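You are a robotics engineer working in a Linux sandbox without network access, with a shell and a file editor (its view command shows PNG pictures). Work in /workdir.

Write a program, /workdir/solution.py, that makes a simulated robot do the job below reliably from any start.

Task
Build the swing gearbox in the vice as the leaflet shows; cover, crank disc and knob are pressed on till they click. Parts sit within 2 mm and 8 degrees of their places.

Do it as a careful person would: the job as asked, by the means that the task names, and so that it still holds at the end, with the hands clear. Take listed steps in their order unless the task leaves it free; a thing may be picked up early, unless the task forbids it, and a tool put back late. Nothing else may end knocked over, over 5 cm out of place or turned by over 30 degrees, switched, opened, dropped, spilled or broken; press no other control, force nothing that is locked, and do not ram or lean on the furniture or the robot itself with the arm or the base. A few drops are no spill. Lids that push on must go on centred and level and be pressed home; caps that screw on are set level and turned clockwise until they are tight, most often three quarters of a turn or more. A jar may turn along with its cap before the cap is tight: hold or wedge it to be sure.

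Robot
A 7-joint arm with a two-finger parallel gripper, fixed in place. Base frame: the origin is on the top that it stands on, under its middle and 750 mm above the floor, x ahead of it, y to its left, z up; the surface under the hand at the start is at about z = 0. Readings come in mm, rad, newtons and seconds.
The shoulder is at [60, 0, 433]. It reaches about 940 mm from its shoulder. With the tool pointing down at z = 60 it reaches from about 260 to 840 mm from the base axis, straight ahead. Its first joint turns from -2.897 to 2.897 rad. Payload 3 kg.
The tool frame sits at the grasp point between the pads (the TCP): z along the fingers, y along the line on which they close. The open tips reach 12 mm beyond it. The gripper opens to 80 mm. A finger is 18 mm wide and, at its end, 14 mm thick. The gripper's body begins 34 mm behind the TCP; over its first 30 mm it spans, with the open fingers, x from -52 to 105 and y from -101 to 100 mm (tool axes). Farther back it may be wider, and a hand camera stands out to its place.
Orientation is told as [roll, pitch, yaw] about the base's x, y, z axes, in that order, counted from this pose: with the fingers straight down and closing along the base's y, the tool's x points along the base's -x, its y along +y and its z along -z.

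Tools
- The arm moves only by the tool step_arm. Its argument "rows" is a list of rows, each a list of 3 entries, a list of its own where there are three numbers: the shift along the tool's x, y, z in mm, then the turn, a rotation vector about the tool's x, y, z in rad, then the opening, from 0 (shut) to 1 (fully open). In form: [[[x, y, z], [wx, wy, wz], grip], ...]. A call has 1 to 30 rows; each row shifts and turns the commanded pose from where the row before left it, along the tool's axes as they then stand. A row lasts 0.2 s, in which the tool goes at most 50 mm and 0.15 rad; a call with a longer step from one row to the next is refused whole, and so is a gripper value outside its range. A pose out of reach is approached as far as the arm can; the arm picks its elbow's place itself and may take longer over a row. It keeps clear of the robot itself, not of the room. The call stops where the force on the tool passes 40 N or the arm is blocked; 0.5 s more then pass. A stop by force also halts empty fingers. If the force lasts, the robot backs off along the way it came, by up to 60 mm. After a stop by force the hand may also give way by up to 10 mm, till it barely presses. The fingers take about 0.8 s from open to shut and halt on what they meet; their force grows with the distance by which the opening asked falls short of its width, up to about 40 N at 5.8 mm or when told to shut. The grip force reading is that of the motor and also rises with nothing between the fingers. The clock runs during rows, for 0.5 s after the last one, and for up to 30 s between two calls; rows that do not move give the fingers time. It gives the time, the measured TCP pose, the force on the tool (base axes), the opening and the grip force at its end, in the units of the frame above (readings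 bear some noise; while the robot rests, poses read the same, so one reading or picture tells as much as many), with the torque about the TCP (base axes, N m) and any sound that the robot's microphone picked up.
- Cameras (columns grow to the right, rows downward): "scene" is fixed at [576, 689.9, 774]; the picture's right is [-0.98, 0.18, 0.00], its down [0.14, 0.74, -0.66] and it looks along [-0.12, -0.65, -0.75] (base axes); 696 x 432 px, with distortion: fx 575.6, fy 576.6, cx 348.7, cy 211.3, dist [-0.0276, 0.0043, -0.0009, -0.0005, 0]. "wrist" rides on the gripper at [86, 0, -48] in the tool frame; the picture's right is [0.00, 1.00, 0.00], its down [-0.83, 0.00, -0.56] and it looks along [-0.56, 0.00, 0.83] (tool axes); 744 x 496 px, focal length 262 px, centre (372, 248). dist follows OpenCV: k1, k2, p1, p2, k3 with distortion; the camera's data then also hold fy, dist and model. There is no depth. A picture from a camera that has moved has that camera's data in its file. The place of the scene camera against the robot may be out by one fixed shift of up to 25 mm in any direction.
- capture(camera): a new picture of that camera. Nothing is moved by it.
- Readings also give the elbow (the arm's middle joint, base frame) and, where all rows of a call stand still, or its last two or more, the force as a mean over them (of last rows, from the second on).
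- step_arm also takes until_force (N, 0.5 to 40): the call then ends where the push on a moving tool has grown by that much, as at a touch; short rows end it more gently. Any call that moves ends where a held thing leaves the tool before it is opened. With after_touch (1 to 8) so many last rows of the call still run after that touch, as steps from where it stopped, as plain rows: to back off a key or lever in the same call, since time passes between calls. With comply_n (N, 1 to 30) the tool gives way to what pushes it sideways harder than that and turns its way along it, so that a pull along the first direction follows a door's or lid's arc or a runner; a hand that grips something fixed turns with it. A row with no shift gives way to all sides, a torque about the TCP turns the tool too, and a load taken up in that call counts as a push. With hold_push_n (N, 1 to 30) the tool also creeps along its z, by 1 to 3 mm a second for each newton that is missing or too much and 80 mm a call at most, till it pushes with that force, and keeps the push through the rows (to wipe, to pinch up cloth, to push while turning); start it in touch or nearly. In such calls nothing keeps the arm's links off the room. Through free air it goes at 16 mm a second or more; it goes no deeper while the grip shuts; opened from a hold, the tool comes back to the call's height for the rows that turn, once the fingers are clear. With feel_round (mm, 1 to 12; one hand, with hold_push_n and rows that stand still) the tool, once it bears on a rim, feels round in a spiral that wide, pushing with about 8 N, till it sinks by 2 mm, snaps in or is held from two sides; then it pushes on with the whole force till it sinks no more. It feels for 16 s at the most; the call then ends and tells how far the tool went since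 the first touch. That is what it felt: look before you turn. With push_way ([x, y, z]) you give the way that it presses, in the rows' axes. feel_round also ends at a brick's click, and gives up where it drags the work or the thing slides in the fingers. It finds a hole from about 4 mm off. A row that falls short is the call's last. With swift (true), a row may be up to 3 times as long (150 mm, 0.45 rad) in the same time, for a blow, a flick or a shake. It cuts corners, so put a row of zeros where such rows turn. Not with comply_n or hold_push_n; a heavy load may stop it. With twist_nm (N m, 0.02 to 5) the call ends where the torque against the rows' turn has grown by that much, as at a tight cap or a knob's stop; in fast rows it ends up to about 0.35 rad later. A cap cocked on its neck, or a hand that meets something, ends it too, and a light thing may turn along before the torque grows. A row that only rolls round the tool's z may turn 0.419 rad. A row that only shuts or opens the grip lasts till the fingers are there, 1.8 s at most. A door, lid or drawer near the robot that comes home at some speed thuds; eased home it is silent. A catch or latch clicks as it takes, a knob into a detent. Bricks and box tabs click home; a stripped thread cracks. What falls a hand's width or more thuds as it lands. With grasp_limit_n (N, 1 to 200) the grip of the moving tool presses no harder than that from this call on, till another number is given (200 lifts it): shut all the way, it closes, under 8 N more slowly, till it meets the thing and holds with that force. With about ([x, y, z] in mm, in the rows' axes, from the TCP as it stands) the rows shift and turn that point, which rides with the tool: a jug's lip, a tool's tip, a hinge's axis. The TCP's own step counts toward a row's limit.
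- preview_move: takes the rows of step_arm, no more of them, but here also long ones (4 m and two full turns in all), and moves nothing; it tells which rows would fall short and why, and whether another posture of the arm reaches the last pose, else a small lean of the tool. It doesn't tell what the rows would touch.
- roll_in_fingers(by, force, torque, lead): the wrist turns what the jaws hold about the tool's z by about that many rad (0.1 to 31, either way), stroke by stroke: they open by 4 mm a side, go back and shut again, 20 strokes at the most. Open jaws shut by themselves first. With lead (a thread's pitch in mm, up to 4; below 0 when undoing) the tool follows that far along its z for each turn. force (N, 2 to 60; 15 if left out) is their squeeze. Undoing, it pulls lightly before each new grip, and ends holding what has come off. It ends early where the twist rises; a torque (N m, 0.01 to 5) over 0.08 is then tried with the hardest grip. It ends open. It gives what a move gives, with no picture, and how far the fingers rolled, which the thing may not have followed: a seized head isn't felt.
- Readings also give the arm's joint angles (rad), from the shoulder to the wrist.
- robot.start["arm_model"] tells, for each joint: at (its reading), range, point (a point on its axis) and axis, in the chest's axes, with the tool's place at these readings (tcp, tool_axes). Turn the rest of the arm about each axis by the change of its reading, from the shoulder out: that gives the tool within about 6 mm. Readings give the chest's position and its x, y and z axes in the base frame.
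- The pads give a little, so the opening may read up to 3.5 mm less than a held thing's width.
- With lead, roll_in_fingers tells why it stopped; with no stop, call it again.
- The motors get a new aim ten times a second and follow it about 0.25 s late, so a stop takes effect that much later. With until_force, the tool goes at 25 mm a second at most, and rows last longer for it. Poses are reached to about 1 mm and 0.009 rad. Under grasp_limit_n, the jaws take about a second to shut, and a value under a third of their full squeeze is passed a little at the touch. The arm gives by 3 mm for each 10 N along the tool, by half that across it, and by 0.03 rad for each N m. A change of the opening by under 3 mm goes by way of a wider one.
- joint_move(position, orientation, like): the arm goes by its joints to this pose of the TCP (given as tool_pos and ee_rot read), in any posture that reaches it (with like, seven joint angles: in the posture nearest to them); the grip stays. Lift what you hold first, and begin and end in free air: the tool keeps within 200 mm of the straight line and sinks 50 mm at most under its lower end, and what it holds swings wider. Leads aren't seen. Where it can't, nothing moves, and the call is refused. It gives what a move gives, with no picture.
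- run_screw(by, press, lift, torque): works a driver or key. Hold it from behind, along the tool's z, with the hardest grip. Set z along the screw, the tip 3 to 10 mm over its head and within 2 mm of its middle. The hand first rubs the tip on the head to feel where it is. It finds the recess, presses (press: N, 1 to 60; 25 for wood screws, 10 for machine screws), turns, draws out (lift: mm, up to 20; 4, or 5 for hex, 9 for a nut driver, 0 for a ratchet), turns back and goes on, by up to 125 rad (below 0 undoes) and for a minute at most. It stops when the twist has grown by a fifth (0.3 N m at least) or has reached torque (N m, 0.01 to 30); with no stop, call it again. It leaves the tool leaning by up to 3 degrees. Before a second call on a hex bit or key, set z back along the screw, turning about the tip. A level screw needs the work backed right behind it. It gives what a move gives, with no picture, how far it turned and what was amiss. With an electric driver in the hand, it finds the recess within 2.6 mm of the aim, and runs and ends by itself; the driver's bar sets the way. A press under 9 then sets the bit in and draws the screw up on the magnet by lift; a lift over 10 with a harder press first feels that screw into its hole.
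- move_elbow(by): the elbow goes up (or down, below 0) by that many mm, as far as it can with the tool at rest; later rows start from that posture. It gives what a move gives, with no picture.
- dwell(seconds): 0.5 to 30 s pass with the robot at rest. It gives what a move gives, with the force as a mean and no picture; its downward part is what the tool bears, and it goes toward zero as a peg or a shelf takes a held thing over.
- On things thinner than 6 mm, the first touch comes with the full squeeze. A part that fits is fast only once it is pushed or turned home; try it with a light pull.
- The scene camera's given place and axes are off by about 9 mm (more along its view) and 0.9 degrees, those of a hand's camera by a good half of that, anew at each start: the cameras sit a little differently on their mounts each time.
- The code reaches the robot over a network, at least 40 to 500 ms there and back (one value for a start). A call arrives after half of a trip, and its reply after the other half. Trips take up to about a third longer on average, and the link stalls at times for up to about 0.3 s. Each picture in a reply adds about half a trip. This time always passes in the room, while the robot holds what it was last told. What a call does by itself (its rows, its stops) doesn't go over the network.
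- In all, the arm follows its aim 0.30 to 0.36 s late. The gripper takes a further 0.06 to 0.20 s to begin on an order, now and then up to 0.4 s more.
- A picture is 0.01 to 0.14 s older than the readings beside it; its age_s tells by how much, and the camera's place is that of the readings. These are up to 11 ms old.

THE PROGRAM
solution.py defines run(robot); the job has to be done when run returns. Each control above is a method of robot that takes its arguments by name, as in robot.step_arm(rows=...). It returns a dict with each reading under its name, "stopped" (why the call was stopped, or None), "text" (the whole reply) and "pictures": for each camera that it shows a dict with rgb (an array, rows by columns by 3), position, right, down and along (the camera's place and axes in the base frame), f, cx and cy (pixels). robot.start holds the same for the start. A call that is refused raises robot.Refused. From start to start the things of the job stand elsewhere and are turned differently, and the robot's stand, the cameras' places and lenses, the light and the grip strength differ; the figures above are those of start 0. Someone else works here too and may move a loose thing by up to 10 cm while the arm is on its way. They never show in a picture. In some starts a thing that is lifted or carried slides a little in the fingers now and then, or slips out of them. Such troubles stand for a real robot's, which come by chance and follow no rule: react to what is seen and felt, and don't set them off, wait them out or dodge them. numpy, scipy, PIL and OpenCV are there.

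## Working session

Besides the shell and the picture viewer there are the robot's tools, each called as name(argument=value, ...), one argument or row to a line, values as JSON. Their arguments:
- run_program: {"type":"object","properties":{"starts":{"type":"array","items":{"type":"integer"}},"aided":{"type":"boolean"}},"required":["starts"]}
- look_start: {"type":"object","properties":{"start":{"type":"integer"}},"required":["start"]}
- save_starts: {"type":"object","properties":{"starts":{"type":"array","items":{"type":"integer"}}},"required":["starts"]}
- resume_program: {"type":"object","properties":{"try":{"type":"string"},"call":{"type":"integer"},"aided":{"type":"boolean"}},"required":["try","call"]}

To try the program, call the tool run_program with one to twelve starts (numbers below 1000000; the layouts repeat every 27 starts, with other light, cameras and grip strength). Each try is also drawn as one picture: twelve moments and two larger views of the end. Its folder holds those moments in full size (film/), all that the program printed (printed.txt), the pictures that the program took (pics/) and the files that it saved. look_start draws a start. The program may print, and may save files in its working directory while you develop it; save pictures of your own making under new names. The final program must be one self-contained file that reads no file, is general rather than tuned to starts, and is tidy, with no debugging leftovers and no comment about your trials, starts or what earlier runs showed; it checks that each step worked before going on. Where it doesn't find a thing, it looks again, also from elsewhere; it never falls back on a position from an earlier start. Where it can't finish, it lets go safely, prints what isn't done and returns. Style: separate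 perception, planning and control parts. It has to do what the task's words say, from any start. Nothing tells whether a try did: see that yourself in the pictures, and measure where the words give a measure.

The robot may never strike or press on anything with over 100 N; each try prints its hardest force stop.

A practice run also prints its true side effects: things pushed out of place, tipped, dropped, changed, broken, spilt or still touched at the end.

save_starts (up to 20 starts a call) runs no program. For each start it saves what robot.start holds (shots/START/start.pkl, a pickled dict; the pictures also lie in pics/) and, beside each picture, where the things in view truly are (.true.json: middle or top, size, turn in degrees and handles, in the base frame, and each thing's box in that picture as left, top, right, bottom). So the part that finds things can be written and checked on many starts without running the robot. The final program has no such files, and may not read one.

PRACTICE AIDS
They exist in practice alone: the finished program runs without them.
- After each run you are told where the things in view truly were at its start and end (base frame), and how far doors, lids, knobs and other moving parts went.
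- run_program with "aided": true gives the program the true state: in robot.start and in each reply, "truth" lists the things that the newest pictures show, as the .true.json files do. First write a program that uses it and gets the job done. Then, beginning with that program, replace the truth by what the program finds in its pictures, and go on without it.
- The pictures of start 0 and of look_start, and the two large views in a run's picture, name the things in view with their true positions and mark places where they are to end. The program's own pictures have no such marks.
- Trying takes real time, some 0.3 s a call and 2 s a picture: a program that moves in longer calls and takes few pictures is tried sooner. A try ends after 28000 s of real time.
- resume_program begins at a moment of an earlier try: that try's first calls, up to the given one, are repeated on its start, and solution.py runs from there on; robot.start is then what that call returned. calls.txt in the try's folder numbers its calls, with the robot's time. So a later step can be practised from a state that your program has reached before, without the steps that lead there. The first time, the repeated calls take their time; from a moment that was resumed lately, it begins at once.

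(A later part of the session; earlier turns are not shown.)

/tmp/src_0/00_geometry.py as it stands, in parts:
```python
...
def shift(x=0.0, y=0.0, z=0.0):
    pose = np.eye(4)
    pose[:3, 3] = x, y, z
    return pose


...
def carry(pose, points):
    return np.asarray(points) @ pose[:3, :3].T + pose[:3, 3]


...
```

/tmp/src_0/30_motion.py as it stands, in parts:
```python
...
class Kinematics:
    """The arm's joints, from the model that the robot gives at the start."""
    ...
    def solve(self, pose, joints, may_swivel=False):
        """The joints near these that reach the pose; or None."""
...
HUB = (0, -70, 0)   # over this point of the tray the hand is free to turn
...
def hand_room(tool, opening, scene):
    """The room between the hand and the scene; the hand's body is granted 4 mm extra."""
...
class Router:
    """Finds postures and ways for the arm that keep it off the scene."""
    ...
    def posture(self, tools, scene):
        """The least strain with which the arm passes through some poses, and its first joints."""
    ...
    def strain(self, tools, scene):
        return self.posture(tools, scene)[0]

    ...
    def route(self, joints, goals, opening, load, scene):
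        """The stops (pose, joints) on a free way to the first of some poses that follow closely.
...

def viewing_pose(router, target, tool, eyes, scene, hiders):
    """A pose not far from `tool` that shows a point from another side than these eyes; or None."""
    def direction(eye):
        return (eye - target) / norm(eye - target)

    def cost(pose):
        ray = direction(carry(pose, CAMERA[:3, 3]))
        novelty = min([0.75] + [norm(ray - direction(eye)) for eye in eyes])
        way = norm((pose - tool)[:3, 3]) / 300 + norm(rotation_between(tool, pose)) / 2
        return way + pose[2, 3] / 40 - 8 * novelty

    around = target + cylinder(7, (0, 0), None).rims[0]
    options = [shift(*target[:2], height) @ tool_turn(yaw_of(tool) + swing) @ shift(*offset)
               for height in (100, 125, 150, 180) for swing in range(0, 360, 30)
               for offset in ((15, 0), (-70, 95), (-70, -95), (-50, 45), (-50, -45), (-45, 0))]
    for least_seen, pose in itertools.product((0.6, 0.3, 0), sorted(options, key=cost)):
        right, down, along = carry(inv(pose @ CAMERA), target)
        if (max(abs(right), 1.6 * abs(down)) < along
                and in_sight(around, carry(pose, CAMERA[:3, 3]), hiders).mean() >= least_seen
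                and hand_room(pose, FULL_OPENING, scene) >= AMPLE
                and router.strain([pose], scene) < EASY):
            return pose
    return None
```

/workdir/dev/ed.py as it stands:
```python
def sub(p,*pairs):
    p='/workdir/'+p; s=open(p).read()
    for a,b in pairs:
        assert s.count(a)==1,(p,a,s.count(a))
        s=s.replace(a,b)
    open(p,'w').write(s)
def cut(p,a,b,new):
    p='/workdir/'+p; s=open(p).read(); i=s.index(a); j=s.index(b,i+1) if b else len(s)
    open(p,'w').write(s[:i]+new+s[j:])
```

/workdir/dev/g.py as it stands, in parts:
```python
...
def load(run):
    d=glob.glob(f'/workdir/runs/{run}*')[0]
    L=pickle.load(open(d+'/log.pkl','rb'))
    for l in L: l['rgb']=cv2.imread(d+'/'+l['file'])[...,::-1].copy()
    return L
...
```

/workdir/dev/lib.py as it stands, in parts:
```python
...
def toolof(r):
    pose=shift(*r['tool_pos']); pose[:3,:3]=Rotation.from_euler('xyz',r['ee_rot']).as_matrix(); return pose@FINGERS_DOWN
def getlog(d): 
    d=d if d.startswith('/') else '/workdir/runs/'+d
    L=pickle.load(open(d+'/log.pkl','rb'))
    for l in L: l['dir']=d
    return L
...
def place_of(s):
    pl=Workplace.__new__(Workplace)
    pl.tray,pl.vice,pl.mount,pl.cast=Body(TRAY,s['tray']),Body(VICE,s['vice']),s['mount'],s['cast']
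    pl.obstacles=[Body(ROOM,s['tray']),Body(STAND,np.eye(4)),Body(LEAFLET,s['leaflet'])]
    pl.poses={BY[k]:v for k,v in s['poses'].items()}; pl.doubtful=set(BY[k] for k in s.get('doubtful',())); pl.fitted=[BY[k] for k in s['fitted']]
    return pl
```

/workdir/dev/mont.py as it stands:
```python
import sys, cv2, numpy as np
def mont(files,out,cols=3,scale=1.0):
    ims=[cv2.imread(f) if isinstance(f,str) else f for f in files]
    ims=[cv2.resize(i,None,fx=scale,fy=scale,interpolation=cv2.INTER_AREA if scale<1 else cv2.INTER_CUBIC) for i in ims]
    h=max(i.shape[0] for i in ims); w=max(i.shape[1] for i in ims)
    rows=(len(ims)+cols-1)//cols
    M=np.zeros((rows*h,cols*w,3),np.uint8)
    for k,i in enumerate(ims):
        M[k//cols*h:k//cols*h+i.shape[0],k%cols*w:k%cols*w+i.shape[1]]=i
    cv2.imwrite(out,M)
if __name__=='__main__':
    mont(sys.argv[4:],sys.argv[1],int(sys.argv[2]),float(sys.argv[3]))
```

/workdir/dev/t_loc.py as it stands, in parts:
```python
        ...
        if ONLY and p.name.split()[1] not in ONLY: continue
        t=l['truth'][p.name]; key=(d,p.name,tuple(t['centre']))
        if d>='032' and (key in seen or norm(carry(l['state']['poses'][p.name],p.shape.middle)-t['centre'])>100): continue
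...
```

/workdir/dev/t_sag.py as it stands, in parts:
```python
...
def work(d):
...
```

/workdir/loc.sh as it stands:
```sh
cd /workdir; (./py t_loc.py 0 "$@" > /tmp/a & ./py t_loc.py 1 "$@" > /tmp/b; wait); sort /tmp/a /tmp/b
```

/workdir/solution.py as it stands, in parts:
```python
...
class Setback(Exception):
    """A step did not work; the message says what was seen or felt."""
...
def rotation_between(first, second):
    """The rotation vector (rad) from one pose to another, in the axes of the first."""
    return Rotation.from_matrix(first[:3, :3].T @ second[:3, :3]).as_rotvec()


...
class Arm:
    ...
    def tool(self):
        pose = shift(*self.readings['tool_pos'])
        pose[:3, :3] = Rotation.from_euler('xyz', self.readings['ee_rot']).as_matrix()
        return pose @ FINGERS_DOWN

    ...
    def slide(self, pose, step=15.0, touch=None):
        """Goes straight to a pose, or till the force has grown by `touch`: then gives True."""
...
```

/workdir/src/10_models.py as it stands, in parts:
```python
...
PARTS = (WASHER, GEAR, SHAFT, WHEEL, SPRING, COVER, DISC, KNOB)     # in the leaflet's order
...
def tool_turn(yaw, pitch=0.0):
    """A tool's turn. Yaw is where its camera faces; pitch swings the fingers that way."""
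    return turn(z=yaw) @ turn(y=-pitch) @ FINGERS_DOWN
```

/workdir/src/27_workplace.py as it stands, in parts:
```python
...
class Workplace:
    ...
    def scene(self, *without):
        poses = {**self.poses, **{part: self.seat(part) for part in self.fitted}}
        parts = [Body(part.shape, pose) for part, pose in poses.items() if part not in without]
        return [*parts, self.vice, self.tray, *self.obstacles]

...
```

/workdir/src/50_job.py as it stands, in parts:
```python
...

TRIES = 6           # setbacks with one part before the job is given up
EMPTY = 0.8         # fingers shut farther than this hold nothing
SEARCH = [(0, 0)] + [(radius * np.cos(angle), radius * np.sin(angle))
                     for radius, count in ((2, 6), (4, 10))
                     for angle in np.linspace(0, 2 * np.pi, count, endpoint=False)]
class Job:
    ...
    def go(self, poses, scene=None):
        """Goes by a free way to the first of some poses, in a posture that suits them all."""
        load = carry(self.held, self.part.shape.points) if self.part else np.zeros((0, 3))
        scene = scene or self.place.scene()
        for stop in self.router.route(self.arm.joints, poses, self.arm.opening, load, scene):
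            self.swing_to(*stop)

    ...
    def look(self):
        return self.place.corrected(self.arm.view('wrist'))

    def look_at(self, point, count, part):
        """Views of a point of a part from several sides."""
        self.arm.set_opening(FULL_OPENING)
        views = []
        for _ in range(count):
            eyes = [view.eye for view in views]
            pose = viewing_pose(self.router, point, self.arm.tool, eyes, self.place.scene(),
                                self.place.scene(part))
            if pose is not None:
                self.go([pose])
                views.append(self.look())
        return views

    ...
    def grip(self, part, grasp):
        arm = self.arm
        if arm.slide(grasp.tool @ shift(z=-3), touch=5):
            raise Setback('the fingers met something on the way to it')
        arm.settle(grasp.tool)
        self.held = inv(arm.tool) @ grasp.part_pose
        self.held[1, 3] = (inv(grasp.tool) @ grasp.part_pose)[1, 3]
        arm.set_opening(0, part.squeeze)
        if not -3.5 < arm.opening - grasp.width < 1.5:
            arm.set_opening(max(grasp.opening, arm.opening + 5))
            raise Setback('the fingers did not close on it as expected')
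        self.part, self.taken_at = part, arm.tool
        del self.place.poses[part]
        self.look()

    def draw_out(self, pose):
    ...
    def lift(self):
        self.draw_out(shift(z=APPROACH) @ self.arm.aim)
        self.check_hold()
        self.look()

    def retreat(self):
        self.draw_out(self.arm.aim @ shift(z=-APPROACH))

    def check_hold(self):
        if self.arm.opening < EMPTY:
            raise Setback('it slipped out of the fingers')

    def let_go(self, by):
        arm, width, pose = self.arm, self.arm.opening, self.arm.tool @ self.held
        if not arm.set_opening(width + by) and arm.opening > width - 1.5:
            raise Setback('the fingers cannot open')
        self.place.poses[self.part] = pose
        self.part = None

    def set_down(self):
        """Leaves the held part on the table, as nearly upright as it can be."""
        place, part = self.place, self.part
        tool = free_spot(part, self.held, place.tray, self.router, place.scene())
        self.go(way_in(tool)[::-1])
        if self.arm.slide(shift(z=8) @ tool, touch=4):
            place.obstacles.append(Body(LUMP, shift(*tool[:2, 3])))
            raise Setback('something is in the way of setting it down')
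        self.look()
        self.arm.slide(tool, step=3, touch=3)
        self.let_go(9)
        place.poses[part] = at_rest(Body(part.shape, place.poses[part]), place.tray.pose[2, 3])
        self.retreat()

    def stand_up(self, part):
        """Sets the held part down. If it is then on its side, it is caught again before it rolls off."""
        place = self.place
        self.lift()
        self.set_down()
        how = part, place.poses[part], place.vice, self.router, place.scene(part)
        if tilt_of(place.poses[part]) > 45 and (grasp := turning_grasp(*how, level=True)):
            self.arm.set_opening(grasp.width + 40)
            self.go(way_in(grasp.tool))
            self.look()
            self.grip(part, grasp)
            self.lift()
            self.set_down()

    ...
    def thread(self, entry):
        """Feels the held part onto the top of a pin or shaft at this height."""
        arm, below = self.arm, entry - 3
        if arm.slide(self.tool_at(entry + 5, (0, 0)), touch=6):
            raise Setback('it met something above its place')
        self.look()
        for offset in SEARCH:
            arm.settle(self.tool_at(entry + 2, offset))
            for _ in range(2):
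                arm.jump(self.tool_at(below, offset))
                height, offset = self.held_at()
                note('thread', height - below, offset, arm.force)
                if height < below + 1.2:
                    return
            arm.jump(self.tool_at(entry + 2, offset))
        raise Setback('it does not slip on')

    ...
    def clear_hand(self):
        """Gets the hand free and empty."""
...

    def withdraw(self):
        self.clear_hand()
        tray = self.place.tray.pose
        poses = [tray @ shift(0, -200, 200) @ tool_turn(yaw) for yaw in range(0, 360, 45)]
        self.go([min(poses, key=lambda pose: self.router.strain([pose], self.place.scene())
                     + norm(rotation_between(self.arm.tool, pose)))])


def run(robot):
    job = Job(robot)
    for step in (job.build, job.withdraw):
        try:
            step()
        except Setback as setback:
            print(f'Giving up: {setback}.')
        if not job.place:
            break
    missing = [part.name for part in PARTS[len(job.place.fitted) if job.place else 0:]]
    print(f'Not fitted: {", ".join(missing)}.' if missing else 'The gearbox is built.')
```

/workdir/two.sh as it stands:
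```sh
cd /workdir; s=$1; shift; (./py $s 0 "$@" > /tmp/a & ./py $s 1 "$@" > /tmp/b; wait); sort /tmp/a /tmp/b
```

run_program(
  starts=[39,40,41,45,46,47],
  aided=true,
)

```text
start 39: the program ran to its end; ended at 704 s after 469 calls; force stops 0; side effects: none; picture: runs/039_start39/film.png
truly, at the start (base frame, mm): thrust washer middle [335.0, 210.0, 20.0], turned 0.0 degrees; crank gear middle [468.0, 112.0, 21.0], turned 116.0 degrees; clutch shaft middle [335.0, 270.0, 42.0], turned 0.0 degrees; worm wheel middle [275.0, 285.0, 20.0], turned 0.0 degrees; clutch spring middle [335.0, 325.0, 20.0], turned 0.0 degrees; gearbox cover middle [595.0, 305.0, 21.0], turned 0.0 degrees; crank disc middle [570.0, 114.0, 8.0], turned 82.0 degrees; pull knob middle [485.0, 379.0, 11.0], turned 142.0 degrees; gearbox housing middle [458.0, 265.0, 35.0], turned 0.0 degrees; gearbox tray middle [450.0, 265.0, 11.0], turned 0.0 degrees
truly, at the end (base frame, mm): clutch shaft middle [437.0, 265.0, 60.0], turned -10.0 degrees; gearbox cover middle [450.0, 265.0, 67.0], turned 0.0 degrees; crank disc middle [461.0, 265.0, 76.0], turned -1.0 degrees; pull knob middle [437.0, 265.0, 90.0], turned 109.0 degrees; gearbox housing middle [458.0, 265.0, 35.0], turned 0.0 degrees; gearbox tray middle [450.0, 265.0, 11.0], turned 0.0 degrees
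thrust washer: DROP.
worm wheel: DROP.
clutch spring: DROP.
crank disc: DROP.
crank disc: it slipped out of the fingers.
crank disc: stopped in row 1: the held thing left the tool.
The gearbox is built.

start 40: the program ran to its end; ended at 1119 s after 646 calls; force stops 0; side effects: none; picture: runs/039_start40/film.png
truly, at the start (base frame, mm): thrust washer middle [335.0, 210.0, 20.0], turned 0.0 degrees; crank gear middle [378.0, 198.0, 29.0], turned 1.0 degrees; clutch shaft middle [335.0, 270.0, 42.0], turned 0.0 degrees; worm wheel middle [275.0, 285.0, 20.0], turned 0.0 degrees; clutch spring middle [335.0, 325.0, 20.0], turned 0.0 degrees; gearbox cover middle [595.0, 305.0, 21.0], turned 0.0 degrees; crank disc middle [517.0, 352.0, 19.0], turned 144.0 degrees; pull knob middle [465.0, 189.0, 19.0], turned 32.0 degrees; gearbox leaflet middle [509.0, 555.0, 133.0], turned 2.0 degrees; gearbox housing middle [458.0, 265.0, 35.0], turned 0.0 degrees; gearbox tray middle [450.0, 265.0, 11.0], turned 0.0 degrees
truly, at the end (base frame, mm): clutch shaft middle [437.0, 265.0, 60.0], turned -10.0 degrees; gearbox cover middle [450.0, 265.0, 67.0], turned 0.0 degrees; crank disc middle [461.0, 265.0, 76.0], turned 0.0 degrees; pull knob middle [437.0, 265.0, 90.0], turned 170.0 degrees; gearbox housing middle [458.0, 265.0, 35.0], turned 0.0 degrees; gearbox tray middle [450.0, 265.0, 11.0], turned 0.0 degrees
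crank gear: DROP.
clutch spring: DROP.
crank disc: it is no longer where it was.
crank disc: DROP.
pull knob: DROP.
pull knob: it is nowhere to be seen.
The gearbox is built.

start 41: the program ran to its end; ended at 758 s after 463 calls; force stops 0; side effects: none; picture: runs/039_start41/film.png
truly, at the start (base frame, mm): thrust washer middle [335.0, 210.0, 20.0], turned 0.0 degrees; crank gear middle [486.0, 144.0, 21.0], turned -61.0 degrees; clutch shaft middle [335.0, 270.0, 42.0], turned 0.0 degrees; worm wheel middle [275.0, 285.0, 20.0], turned 0.0 degrees; clutch spring middle [335.0, 325.0, 20.0], turned 0.0 degrees; gearbox cover middle [595.0, 305.0, 21.0], turned 0.0 degrees; crank disc middle [556.0, 121.0, 8.0], turned 176.0 degrees; pull knob middle [437.0, 362.0, 24.0], turned -91.0 degrees; gearbox housing middle [458.0, 265.0, 35.0], turned 0.0 degrees; gearbox tray middle [450.0, 265.0, 11.0], turned 0.0 degrees; gearbox leaflet middle [559.0, 545.0, 133.0], turned -7.0 degrees
truly, at the end (base frame, mm): clutch shaft middle [437.0, 265.0, 60.0], turned -13.0 degrees; gearbox cover middle [450.0, 265.0, 67.0], turned 0.0 degrees; crank disc middle [462.0, 265.0, 76.0], turned -2.0 degrees; pull knob middle [437.0, 265.0, 90.0], turned -131.0 degrees; gearbox housing middle [458.0, 265.0, 35.0], turned 0.0 degrees; gearbox tray middle [450.0, 265.0, 11.0], turned 0.0 degrees
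thrust washer: DROP.
clutch shaft: DROP.
gearbox cover: DROP.
gearbox cover: the held thing left the tool.
crank disc: DROP.
The gearbox is built.

start 45: the program ran to its end; ended at 858 s after 534 calls; force stops 0; side effects: none; picture: runs/039_start45/film.png
truly, at the start (base frame, mm): thrust washer middle [335.0, 210.0, 20.0], turned 0.0 degrees; crank gear middle [430.0, 386.0, 26.0], turned -172.0 degrees; clutch shaft middle [335.0, 270.0, 42.0], turned 0.0 degrees; worm wheel middle [275.0, 285.0, 20.0], turned 0.0 degrees; clutch spring middle [335.0, 325.0, 20.0], turned 0.0 degrees; gearbox cover middle [595.0, 305.0, 21.0], turned 0.0 degrees; crank disc middle [665.0, 322.0, 21.0], turned -177.0 degrees; pull knob middle [388.0, 203.0, 19.0], turned -116.0 degrees; gearbox housing middle [458.0, 265.0, 35.0], turned 0.0 degrees; gearbox leaflet middle [508.0, 567.0, 133.0], turned -4.0 degrees; gearbox tray middle [450.0, 265.0, 11.0], turned 0.0 degrees; fan head tray middle [370.0, 510.0, 645.0], turned 0.0 degrees; fan vane middle [510.0, 392.0, 655.0], turned 90.0 degrees; spinner nut middle [525.0, 472.0, 649.0], turned 0.0 degrees
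truly, at the end (base frame, mm): clutch shaft middle [438.0, 265.0, 60.0], turned -44.0 degrees; gearbox cover middle [450.0, 265.0, 67.0], turned 0.0 degrees; crank disc middle [462.0, 265.0, 76.0], turned 0.0 degrees; pull knob middle [438.0, 265.0, 90.0], turned -106.0 degrees; gearbox housing middle [458.0, 265.0, 35.0], turned 0.0 degrees; gearbox tray middle [450.0, 265.0, 11.0], turned 0.0 degrees
clutch shaft: DROP.
gearbox cover: DROP.
crank disc: DROP.
pull knob: DROP.
The gearbox is built.

start 46: the program ran to its end; ended at 1002 s after 536 calls; force stops 0; side effects: none; picture: runs/039_start46/film.png
truly, at the start (base frame, mm): thrust washer middle [335.0, 210.0, 20.0], turned 0.0 degrees; crank gear middle [443.0, 112.0, 21.0], turned -88.0 degrees; clutch shaft middle [335.0, 270.0, 42.0], turned 0.0 degrees; worm wheel middle [275.0, 285.0, 20.0], turned 0.0 degrees; clutch spring middle [335.0, 325.0, 20.0], turned 0.0 degrees; gearbox cover middle [595.0, 305.0, 21.0], turned 0.0 degrees; crank disc middle [690.0, 288.0, 8.0], turned 20.0 degrees; pull knob middle [419.0, 388.0, 11.0], turned -149.0 degrees; gearbox housing middle [458.0, 265.0, 35.0], turned 0.0 degrees; gearbox tray middle [450.0, 265.0, 11.0], turned 0.0 degrees; gearbox leaflet middle [432.0, 561.0, 133.0], turned 4.0 degrees
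truly, at the end (base frame, mm): clutch shaft middle [437.0, 265.0, 60.0], turned -10.0 degrees; gearbox cover middle [450.0, 265.0, 67.0], turned 0.0 degrees; crank disc middle [461.0, 265.0, 76.0], turned -2.0 degrees; pull knob middle [437.0, 265.0, 90.0], turned 173.0 degrees; gearbox housing middle [458.0, 265.0, 35.0], turned 0.0 degrees; gearbox tray middle [450.0, 265.0, 11.0], turned 0.0 degrees
worm wheel: DROP.
clutch spring: DROP.
gearbox cover: DROP.
gearbox cover: it is no longer where it was.
gearbox cover: the held thing left the tool.
gearbox cover: the held thing left the tool.
pull knob: DROP.
The gearbox is built.

start 47: the program ran to its end; ended at 775 s after 501 calls; force stops 0; side effects: none; picture: runs/039_start47/film.png
truly, at the start (base frame, mm): thrust washer middle [477.0, 180.0, 20.0], turned -135.0 degrees; crank gear middle [600.0, 1.0, 21.0], turned 144.0 degrees; clutch shaft middle [520.0, 138.0, 42.0], turned -135.0 degrees; worm wheel middle [573.0, 170.0, 20.0], turned -135.0 degrees; clutch spring middle [559.0, 99.0, 20.0], turned -135.0 degrees; gearbox cover middle [361.0, -71.0, 21.0], turned -135.0 degrees; crank disc middle [450.0, -25.0, 16.0], turned 177.0 degrees; pull knob middle [491.0, -4.0, 19.0], turned 17.0 degrees
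truly, at the end (base frame, mm): clutch shaft middle [443.0, 69.0, 60.0], turned -147.0 degrees; gearbox cover middle [434.0, 59.0, 67.0], turned -135.0 degrees; crank disc middle [426.0, 51.0, 76.0], turned -133.0 degrees; pull knob middle [443.0, 69.0, 90.0], turned 85.0 degrees; gearbox housing middle [428.0, 53.0, 35.0], turned -135.0 degrees; gearbox tray middle [435.0, 60.0, 11.0], turned -135.0 degrees; gearbox leaflet middle [652.0, -156.0, 133.0], turned -133.0 degrees; blue work shorts middle [166.0, -315.0, 29.0], its own corners (two of the hem, then the upper outer ends) [[110.0, -323.0, 2.0], [185.0, -384.0, 1.0], [185.0, -391.0, 35.0], [105.0, -377.0, 1.0]], the middle of its top edge [237.0, -370.0, 55.0], 24% lying open
thrust washer: DROP.
clutch spring: DROP.
gearbox cover: DROP.
pull knob: DROP.
Giving up: there is no free way for the arm.
The gearbox is built.
```

```bash
cd /workdir && ./py t_sum.py 039 | grep -v DROP; tail -n 12 runs/039_start47/notes.txt | cut -c1-150; sh loc.sh 039; sh two.sh t_rs.py 039
```

```text
039_start39 n 8 xy 1.0 z 0.0..1.2 tilt 0 yaw 1 | thr 0 insp -0.3 pre 1.6 0.6 blue 0.86 snaps 3 F 5 ARM 99 thud
      # SAG [[1.6, 0.0], [1.8, 1.8], [0.5, 3.9], [-0.4, 6.6]]
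      # SETBACK crank disc it slipped out of the fingers
      # SETBACK crank disc stopped in row 1: the held thing left the tool
      # SAG [[1.0, 0.0], [2.6, 2.8], [2.5, 2.8], [1.6, 4.4], [-0.3, 7.6], [-0.3, 11.6]]
039_start40 n 8 xy 1.2 z 0.0..1.2 tilt 0 yaw 0 | thr 0 insp -0.1 pre -6.5 1.1 blue 0.89 snaps 3 F 5 ARM 99 thud
      # SETBACK crank disc it is no longer where it was
      # SETBACK pull knob it is nowhere to be seen
039_start41 n 8 xy 1.2 z 0.0..1.2 tilt 0 yaw 2 | thr 0 insp -0.6 pre 1.3 1.3 blue 0.90 snaps 3 F 4 ARM 99 thud
      # SAG [[-0.3, 0.0], [-1.5, 1.6], [-1.1, 2.0], [-1.3, 7.4], [-1.6, 7.7], [-1.1, 12.5], [-1.2, 13.4]]
      # SETBACK gearbox cover the held thing left the tool
039_start45 n 8 xy 1.6 z 0.0..1.2 tilt 0 yaw 0 | thr 0 insp -1.0 pre 0.7 1.1 blue 0.89 snaps 3 F 11 ARM 99 thud
039_start46 n 8 xy 1.0 z 0.0..1.2 tilt 0 yaw 2 | thr 0 insp -1.2 pre -1.3 2.1 blue 0.88 snaps 3 F 12 ARM 99 thud
      # SETBACK gearbox cover it is no longer where it was
      # SETBACK gearbox cover the held thing left the tool
      # SETBACK gearbox cover the held thing left the tool
039_start47 n 8 xy 1.0 z 0.0..1.2 tilt 0 yaw 2 | thr 0 insp -0.4 pre 0.6 1.0 blue 0.86 snaps 3 F 5 ARM 99 thud
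      # REFUSED joint_move it found no way there; nothing moved
      # SAG [[-0.4, 0.0], [0.4, 2.1], [0.6, 2.8], [-0.9, 4.5], [-0.8, 7.8], [-0.8, 10.1]]
493 768s retreat/draw_out/slide [-12.3  -0.2 136.9] y-40 F [-0.  1. -0.] w 22.5 q3 -0.0 
494 769s inspect/look_at/set_opening [-12.4  -0.3 136.8] y-40 F [ 0.  0. -0.] w 79.6 q3 -0.0 
495 770s inspect/look_at/go/swing_to/jump [-24.3   9.7 100.3] y-40 F [ 0.  0. -1.] w 79.6 q3 -0.0 
496 inspect/look_at/look x145.png
497 772s inspect/look_at/go/swing_to/jump [15.4  6.  94.7] y-38 F [-0.  0. -0.] w 79.6 q3 0.0 
498 772s inspect/look_at/go/swing_to/jump [ 54.6   2.4 100.1] y-40 F [ 0. -1. -0.] w 79.6 q3 0.0 
499 inspect/look_at/look x146.png
# vice 0.73 [0.63 0.13 0.  ] 0.65
# inspect 0.20
# on seat pull knob [ 0.46 -0.23 -0.04] -0.00 0.00
500 775s clear_hand/draw_out/slide [ 55.3   2.8 134.6] y-40 F [ 0.  0. -0.] w 79.6 q3 0.0 
# cpu 146.17
03940 121 disc [43. 81. 19.] tilt 90 off 71 got [0.3 1.4 0.4] [5.5 0.4 0. ]
03940 152 knob [ -7. -16.  78.] tilt 0 off 67
03945 35 shaft [-51.   3.  72.] tilt 0 e 999
27 cases 5.4s
27 cases 6.2sTraceback (most recent call last):
  File "/workdir/dev/t_loc.py", line 12, in <module>
    if d>='032' and (key in seen or norm(carry(l['state']['poses'][p.name],p.shape.middle)-t['centre'])>100): continue
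                                               ~~~~~~~~~~~~~~~~~~~^^^^^^^^
KeyError: 'pull knob'
Traceback (most recent call last):
  File "/workdir/dev/t_loc.py", line 12, in <module>
    if d>='032' and (key in seen or norm(carry(l['state']['poses'][p.name],p.shape.middle)-t['centre'])>100): continue
                                               ~~~~~~~~~~~~~~~~~~~^^^^^^^^
KeyError: 'pull knob'
```

```bash
cd /workdir && cat > /tmp/t.py <<'E'
from lib import *
L=getlog('039_start47'); l=L[-1]; pl=place_of(l['state']); pl.fitted=list(PARTS); K=Kinematics(pickle.load(open(l['dir']+'/start.pkl','rb'))); R=Router(K,pl.tray); sc=pl.scene()
T=shift(z=35)@toolof(l['read']); q=K.solve(T,l['read']['joint angles']); print(q)
for y in range(0,360,45):
    P=pl.tray.pose@shift(0,-200,200)@tool_turn(y); s,j=R.posture([P],sc)
    try: r=len(R.route(q,[P],80,np.zeros((0,3)),sc))
    except Setback: r=None
    print(y,s,j,hand_room(P,80,sc),r)
L=getlog('039_start40'); print([(i,l['tag'][:14],carry(inv(l['state']['vice']),l['truth']['pull knob']['centre']).round().tolist()) for i,l in enumerate(L) if i>145 and l['tag']!=L[i-1]['tag']])
E
./py /tmp/t.py; sed -n '/SETBACK pull knob DROP/,$p' runs/039_start40/notes.txt | grep -E "^#" | grep -v cand | cut -c1-100 | head -30
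```

```text
[ 0.07  0.23  0.01  2.88  0.08  0.04 -3.24]
0 inf None 12.0 None
45 inf None 12.0 None
90 inf None 12.0 None
135 inf None 12.0 None
180 inf None 12.0 None
225 inf None 12.0 None
270 inf None 12.0 None
315 inf None 12.0 None
[(146, 'bring/lift/loo', [14.0, -78.0, 54.0]), (147, 'review/resurve', [-7.0, -16.0, 78.0]), (152, 'locate/look_at', [-7.0, -16.0, 78.0]), (158, 'locate/leads/r', [-7.0, -16.0, 78.0]), (163, 'locate/look_at', [-7.0, -16.0, 78.0]), (172, 'locate/leads/r', [-3.0, -14.0, 78.0]), (177, 'locate/look_at', [-3.0, -14.0, 78.0]), (180, 'locate/leads/r', [-3.0, -14.0, 78.0]), (185, 'review/resurve', [-3.0, -14.0, 78.0]), (190, 'review/inspect', [-3.0, -14.0, 78.0]), (192, 'locate/look_at', [-3.0, -14.0, 78.0]), (195, 'locate/leads/r', [-3.0, -14.0, 78.0]), (200, 'locate/look_at', [-3.0, -14.0, 78.0]), (203, 'fetch/approach', [-3.0, -14.0, 78.0]), (204, 'fetch/grip/loo', [-2.0, -15.0, 78.0]), (205, 'fetch/stand_up', [-2.0, -14.0, 113.0]), (206, 'fetch/stand_up', [-4.0, -221.0, 19.0]), (207, 'fetch/locate/l', [-5.0, -220.0, 11.0]), (210, 'fetch/approach', [-5.0, -220.0, 11.0]), (211, 'fetch/grip/loo', [-5.0, -219.0, 11.0]), (212, 'bring/bring/li', [-5.0, -219.0, 45.0]), (213, 'bring/bring/lo', [-13.0, 0.0, 110.0]), (214, 'thread/look', [-14.0, -1.0, 104.0]), (215, 'inspect/look_a', [-13.0, -1.0, 90.0])]
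# SETBACK pull knob DROP
# rough vice [0.11 0.01] [0.19 0.17]
# vice 0.83 [0.2  0.21 0.  ] 0.29
# SETBACK pull knob it is nowhere to be seen
# rough vice [0.11 0.01] [0.11 0.3 ]
# vice 0.78 [0.11 0.25 0.  ] 0.27
# vice 0.78 [0.12 0.15 0.  ] 0.20
# inspect 0.36
# on seat crank disc [ 0.15  0.34 -0.07] -0.65 0.00
# grasp pull knob False 0.00 176.00 17.00
# pregrasp 3.09 0.29
# free spot 0.00 [   0. -220.] 0.00
# grasp pull knob True 0.00 180.00 17
# pregrasp 2.84 0.24
# blue 0.90 250
# vice 0.84 [0.01 0.03 0.  ] 0.04
# thread 0.17 [0.25 0.23] [-0.4  0.2 -0.7]
# seat 0.37 [0.79 0.13]
# vice 0.87 [0.22 0.05 0.  ] 0.23
# inspect 1.09
# on seat pull knob [-0.2  -0.07  0.1 ] -0.00 0.00
# cpu 197.21
```

```bash
cd /workdir && cat > /tmp/e1.py <<'E'
from ed import *
sub('src/25_parts.py',("4:80:8","4:90:8"))
sub('dev/t_loc.py',("        t=l['truth'][p.name]; key","        if p.name not in l['state']['poses']: l['state']['poses'][p.name]=shift(*np.mean([x['read']['tool_pos'] for x in G],0)[:2],8)\n        t=l['truth'][p.name]; key"))
sub('src/50_job.py',("TRIES = 6 ","TRIES = 8 "),
("        del self.place.poses[part]\n        self.look()\n","        del self.place.poses[part]\n"),
("        self.check_hold()\n        self.look()\n","        if self.arm.opening < EMPTY:\n            raise Setback('it slipped out of the fingers')\n"),
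("""    def check_hold(self):
        if self.arm.opening < EMPTY:
            raise Setback('it slipped out of the fingers')

""",""),
("        self.look()\n        self.arm.slide(tool, step=3, touch=3)","        self.arm.slide(tool, step=3, touch=3)"),
("            self.look()\n            self.grip(part, grasp)","            self.grip(part, grasp)"),
("        self.look()\n        for offset in SEARCH","        for offset in SEARCH"))
cut('src/50_job.py',"    def withdraw(self):","def run(robot)",'''    def withdraw(self):
        """Leaves the hand empty and well above the work."""
        arm = self.arm
        try:
            self.clear_hand()
        except Setback:
            if self.part:
                arm.slide(shift(z=-arm.tool[2, 3]) @ arm.tool, touch=3)
                self.let_go(9)
            self.retreat()
        self.go([parking_pose(self.router, self.place.tray, arm.tool, self.place.scene())])


''')
sub('src/30_motion.py',("def viewing_pose(","""def parking_pose(router, tray, tool, scene):
    \"\"\"An easy pose high over the tray, turned as little as may be from `tool`.\"\"\"
    poses = [tray.pose @ shift(*HUB) @ shift(x, 0, 190) @ tool_turn(yaw)
             for x in (0, -100, 100) for yaw in range(0, 360, 45)]
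    return min(poses, key=lambda pose: router.strain([pose], scene) + norm(rotation_between(tool, pose)))


def viewing_pose("""))
E
./py /tmp/e1.py; cat > final.sh <<'E'
cd /workdir; cat src/*.py | grep -vE '^\s*(if .*: )?note\(' > solution.py; python -m py_compile solution.py && grep -n 'note' solution.py; awk 'length>100{print FILENAME":"FNR": "$0}' solution.py | wc -l
E
sh final.sh; awk 'length>100 && !/note\(/{print FILENAME":"FNR": "$0}' src/*.py; python -m pyflakes solution.py
```

```text
33
src/00_geometry.py:111:             spans += [(-x / rays[0], half[0] / abs(rays[0])), (-y / rays[1], half[1] / abs(rays[1]))]
src/20_views.py:114:     score, pose = table.best_match(green - table.share(table.redness > 0.07), stencil, range(0, 180, 6))
src/20_views.py:140:     heaps = cv2.morphologyEx(np.uint8(other_than_wood(table) > 0.9), cv2.MORPH_OPEN, np.ones((8, 8)))
src/25_parts.py:23:             cv2.resize(layer.reshape(height // 2, -1), (width, height), None, 0, 0, cv2.INTER_NEAREST)
src/25_parts.py:30:         sought = ((redness > 0.5) | (blueness < -0.55)) & ~np.isin(np.array(PALETTE), VIVID)[expected]
src/25_parts.py:42:         self.off_leaflet = cv2.erode(np.uint8(expected != PALETTE.index('paper')), np.ones((25, 25)))
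src/25_parts.py:64:     scores = np.where((room > min(3.4, shape.halves.min()) - 0.5) & (room < shape.radius + 6), 0, -np.inf)
src/25_parts.py:134:                                    [Body(part.shape, pose)], scene, slack, (4, 3, 2, 1.5), axes=pose)
src/25_parts.py:140:     shown = sample(view.clear, view.project(body.points[None]))[0] * in_sight(body.points, view.eye, scene)
src/25_parts.py:145:     [found], [share], _ = fit_edges([view], [body], scene, (2, 2, 0, 0, 0, 0), (4, 3, 2), axes=across)
src/25_parts.py:188:         evidence = Evidence(part.shape, contrasts, centre, 8 + norm(part.shape.middle - part.core.middle))
src/25_parts.py:195:         if (len(poses) < count or leads_its_spot) and not any(alike(pose, other) for other in poses):
src/25_parts.py:205:     contrasts, fits, options = [Contrast(view, scene, part.shape.radius > 20) for view in views], [], []
src/27_workplace.py:70:         return abs(error[:3, 3]).max() < 2 and max(tilt_of(error), part.keyed * abs(yaw_of(error))) < 6
src/27_workplace.py:74:         belief, pose = refined(part, self.seat(part), [Contrast(view, scene) for view in views], scene)
src/30_motion.py:24:         links[:, :3, :3] = Rotation.from_rotvec(self.axes * (joints - self.home)[:, None]).as_matrix()
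src/30_motion.py:39:             step = ease * (np.linalg.solve(jacobian @ jacobian.T + 1e-5 * np.eye(6), error) @ jacobian)
src/30_motion.py:78:     return np.vstack([face] + [between(ring[i - 1], ring[i])[1:] for ring in rings for i in range(4)])
src/30_motion.py:164:             return [(higher, self.kinematics.solve(higher, posture, True))] if height > pose[2, 3] + 3 else []
src/30_motion.py:189:     leaflets = [Body(LEAFLET, tray.pose @ shift(x, 172) @ turn(x=LEAFLET_SLOPE)) for x in (-120, 120)]
src/30_motion.py:212:     return min(poses, key=lambda pose: router.strain([pose], scene) + norm(rotation_between(tool, pose)))
src/35_grasps.py:81:     widths = np.max([2 * (solid.centre[1] + solid.half[1]) * (abs(heights - solid.centre[2]) < solid.half[2])
src/35_grasps.py:119:     for cost, tool, width in sorted(itertools.compress(options, roomy), key=lambda option: option[0]):
src/35_grasps.py:145:             hold = shift(-aside * np.sign(pitch), 0, height) @ tool_turn(0, pitch) @ shift(z=-PAD_MIDDLE)
src/35_grasps.py:162:         frame = shift(*body.middle) @ turn(z=yaw) @ turn(x=slope) @ tool_turn(0, pitch) @ shift(aside)
src/35_grasps.py:183:     for frame in sorted((foot @ turn(z=way) for way in range(0, 360, 10)), key=openness, reverse=True):
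src/35_grasps.py:217:                 and (strain := max(router.strain(way_in(tool)[::-1], scene) for tool in tools)) < least):
src/40_arm.py:56:         rows = [[(travel @ (start @ turn(*np.degrees(rotation) * i / count))[:3, :3] / count).tolist(),
src/40_arm.py:86:         """Runs one of the robot's controls; tells whether it ended at a touch that was asked for."""
src/40_arm.py:91:         self.sounds += ''.join(line for line in self.readings['text'].splitlines() if 'heard:' in line)
src/50_job.py:84:         self.arm.slide(shift(*way * min(1, 120 / norm(way)), 200 - self.arm.tool[2, 3]) @ self.arm.tool)
src/50_job.py:103:         """Points at which a part may be: where it last was, along its trail, where surveys put it."""
src/50_job.py:236:         """Sets the held part down. If it is then on its side, it is caught again before it rolls off."""
python3.13: No module named pyflakes
```

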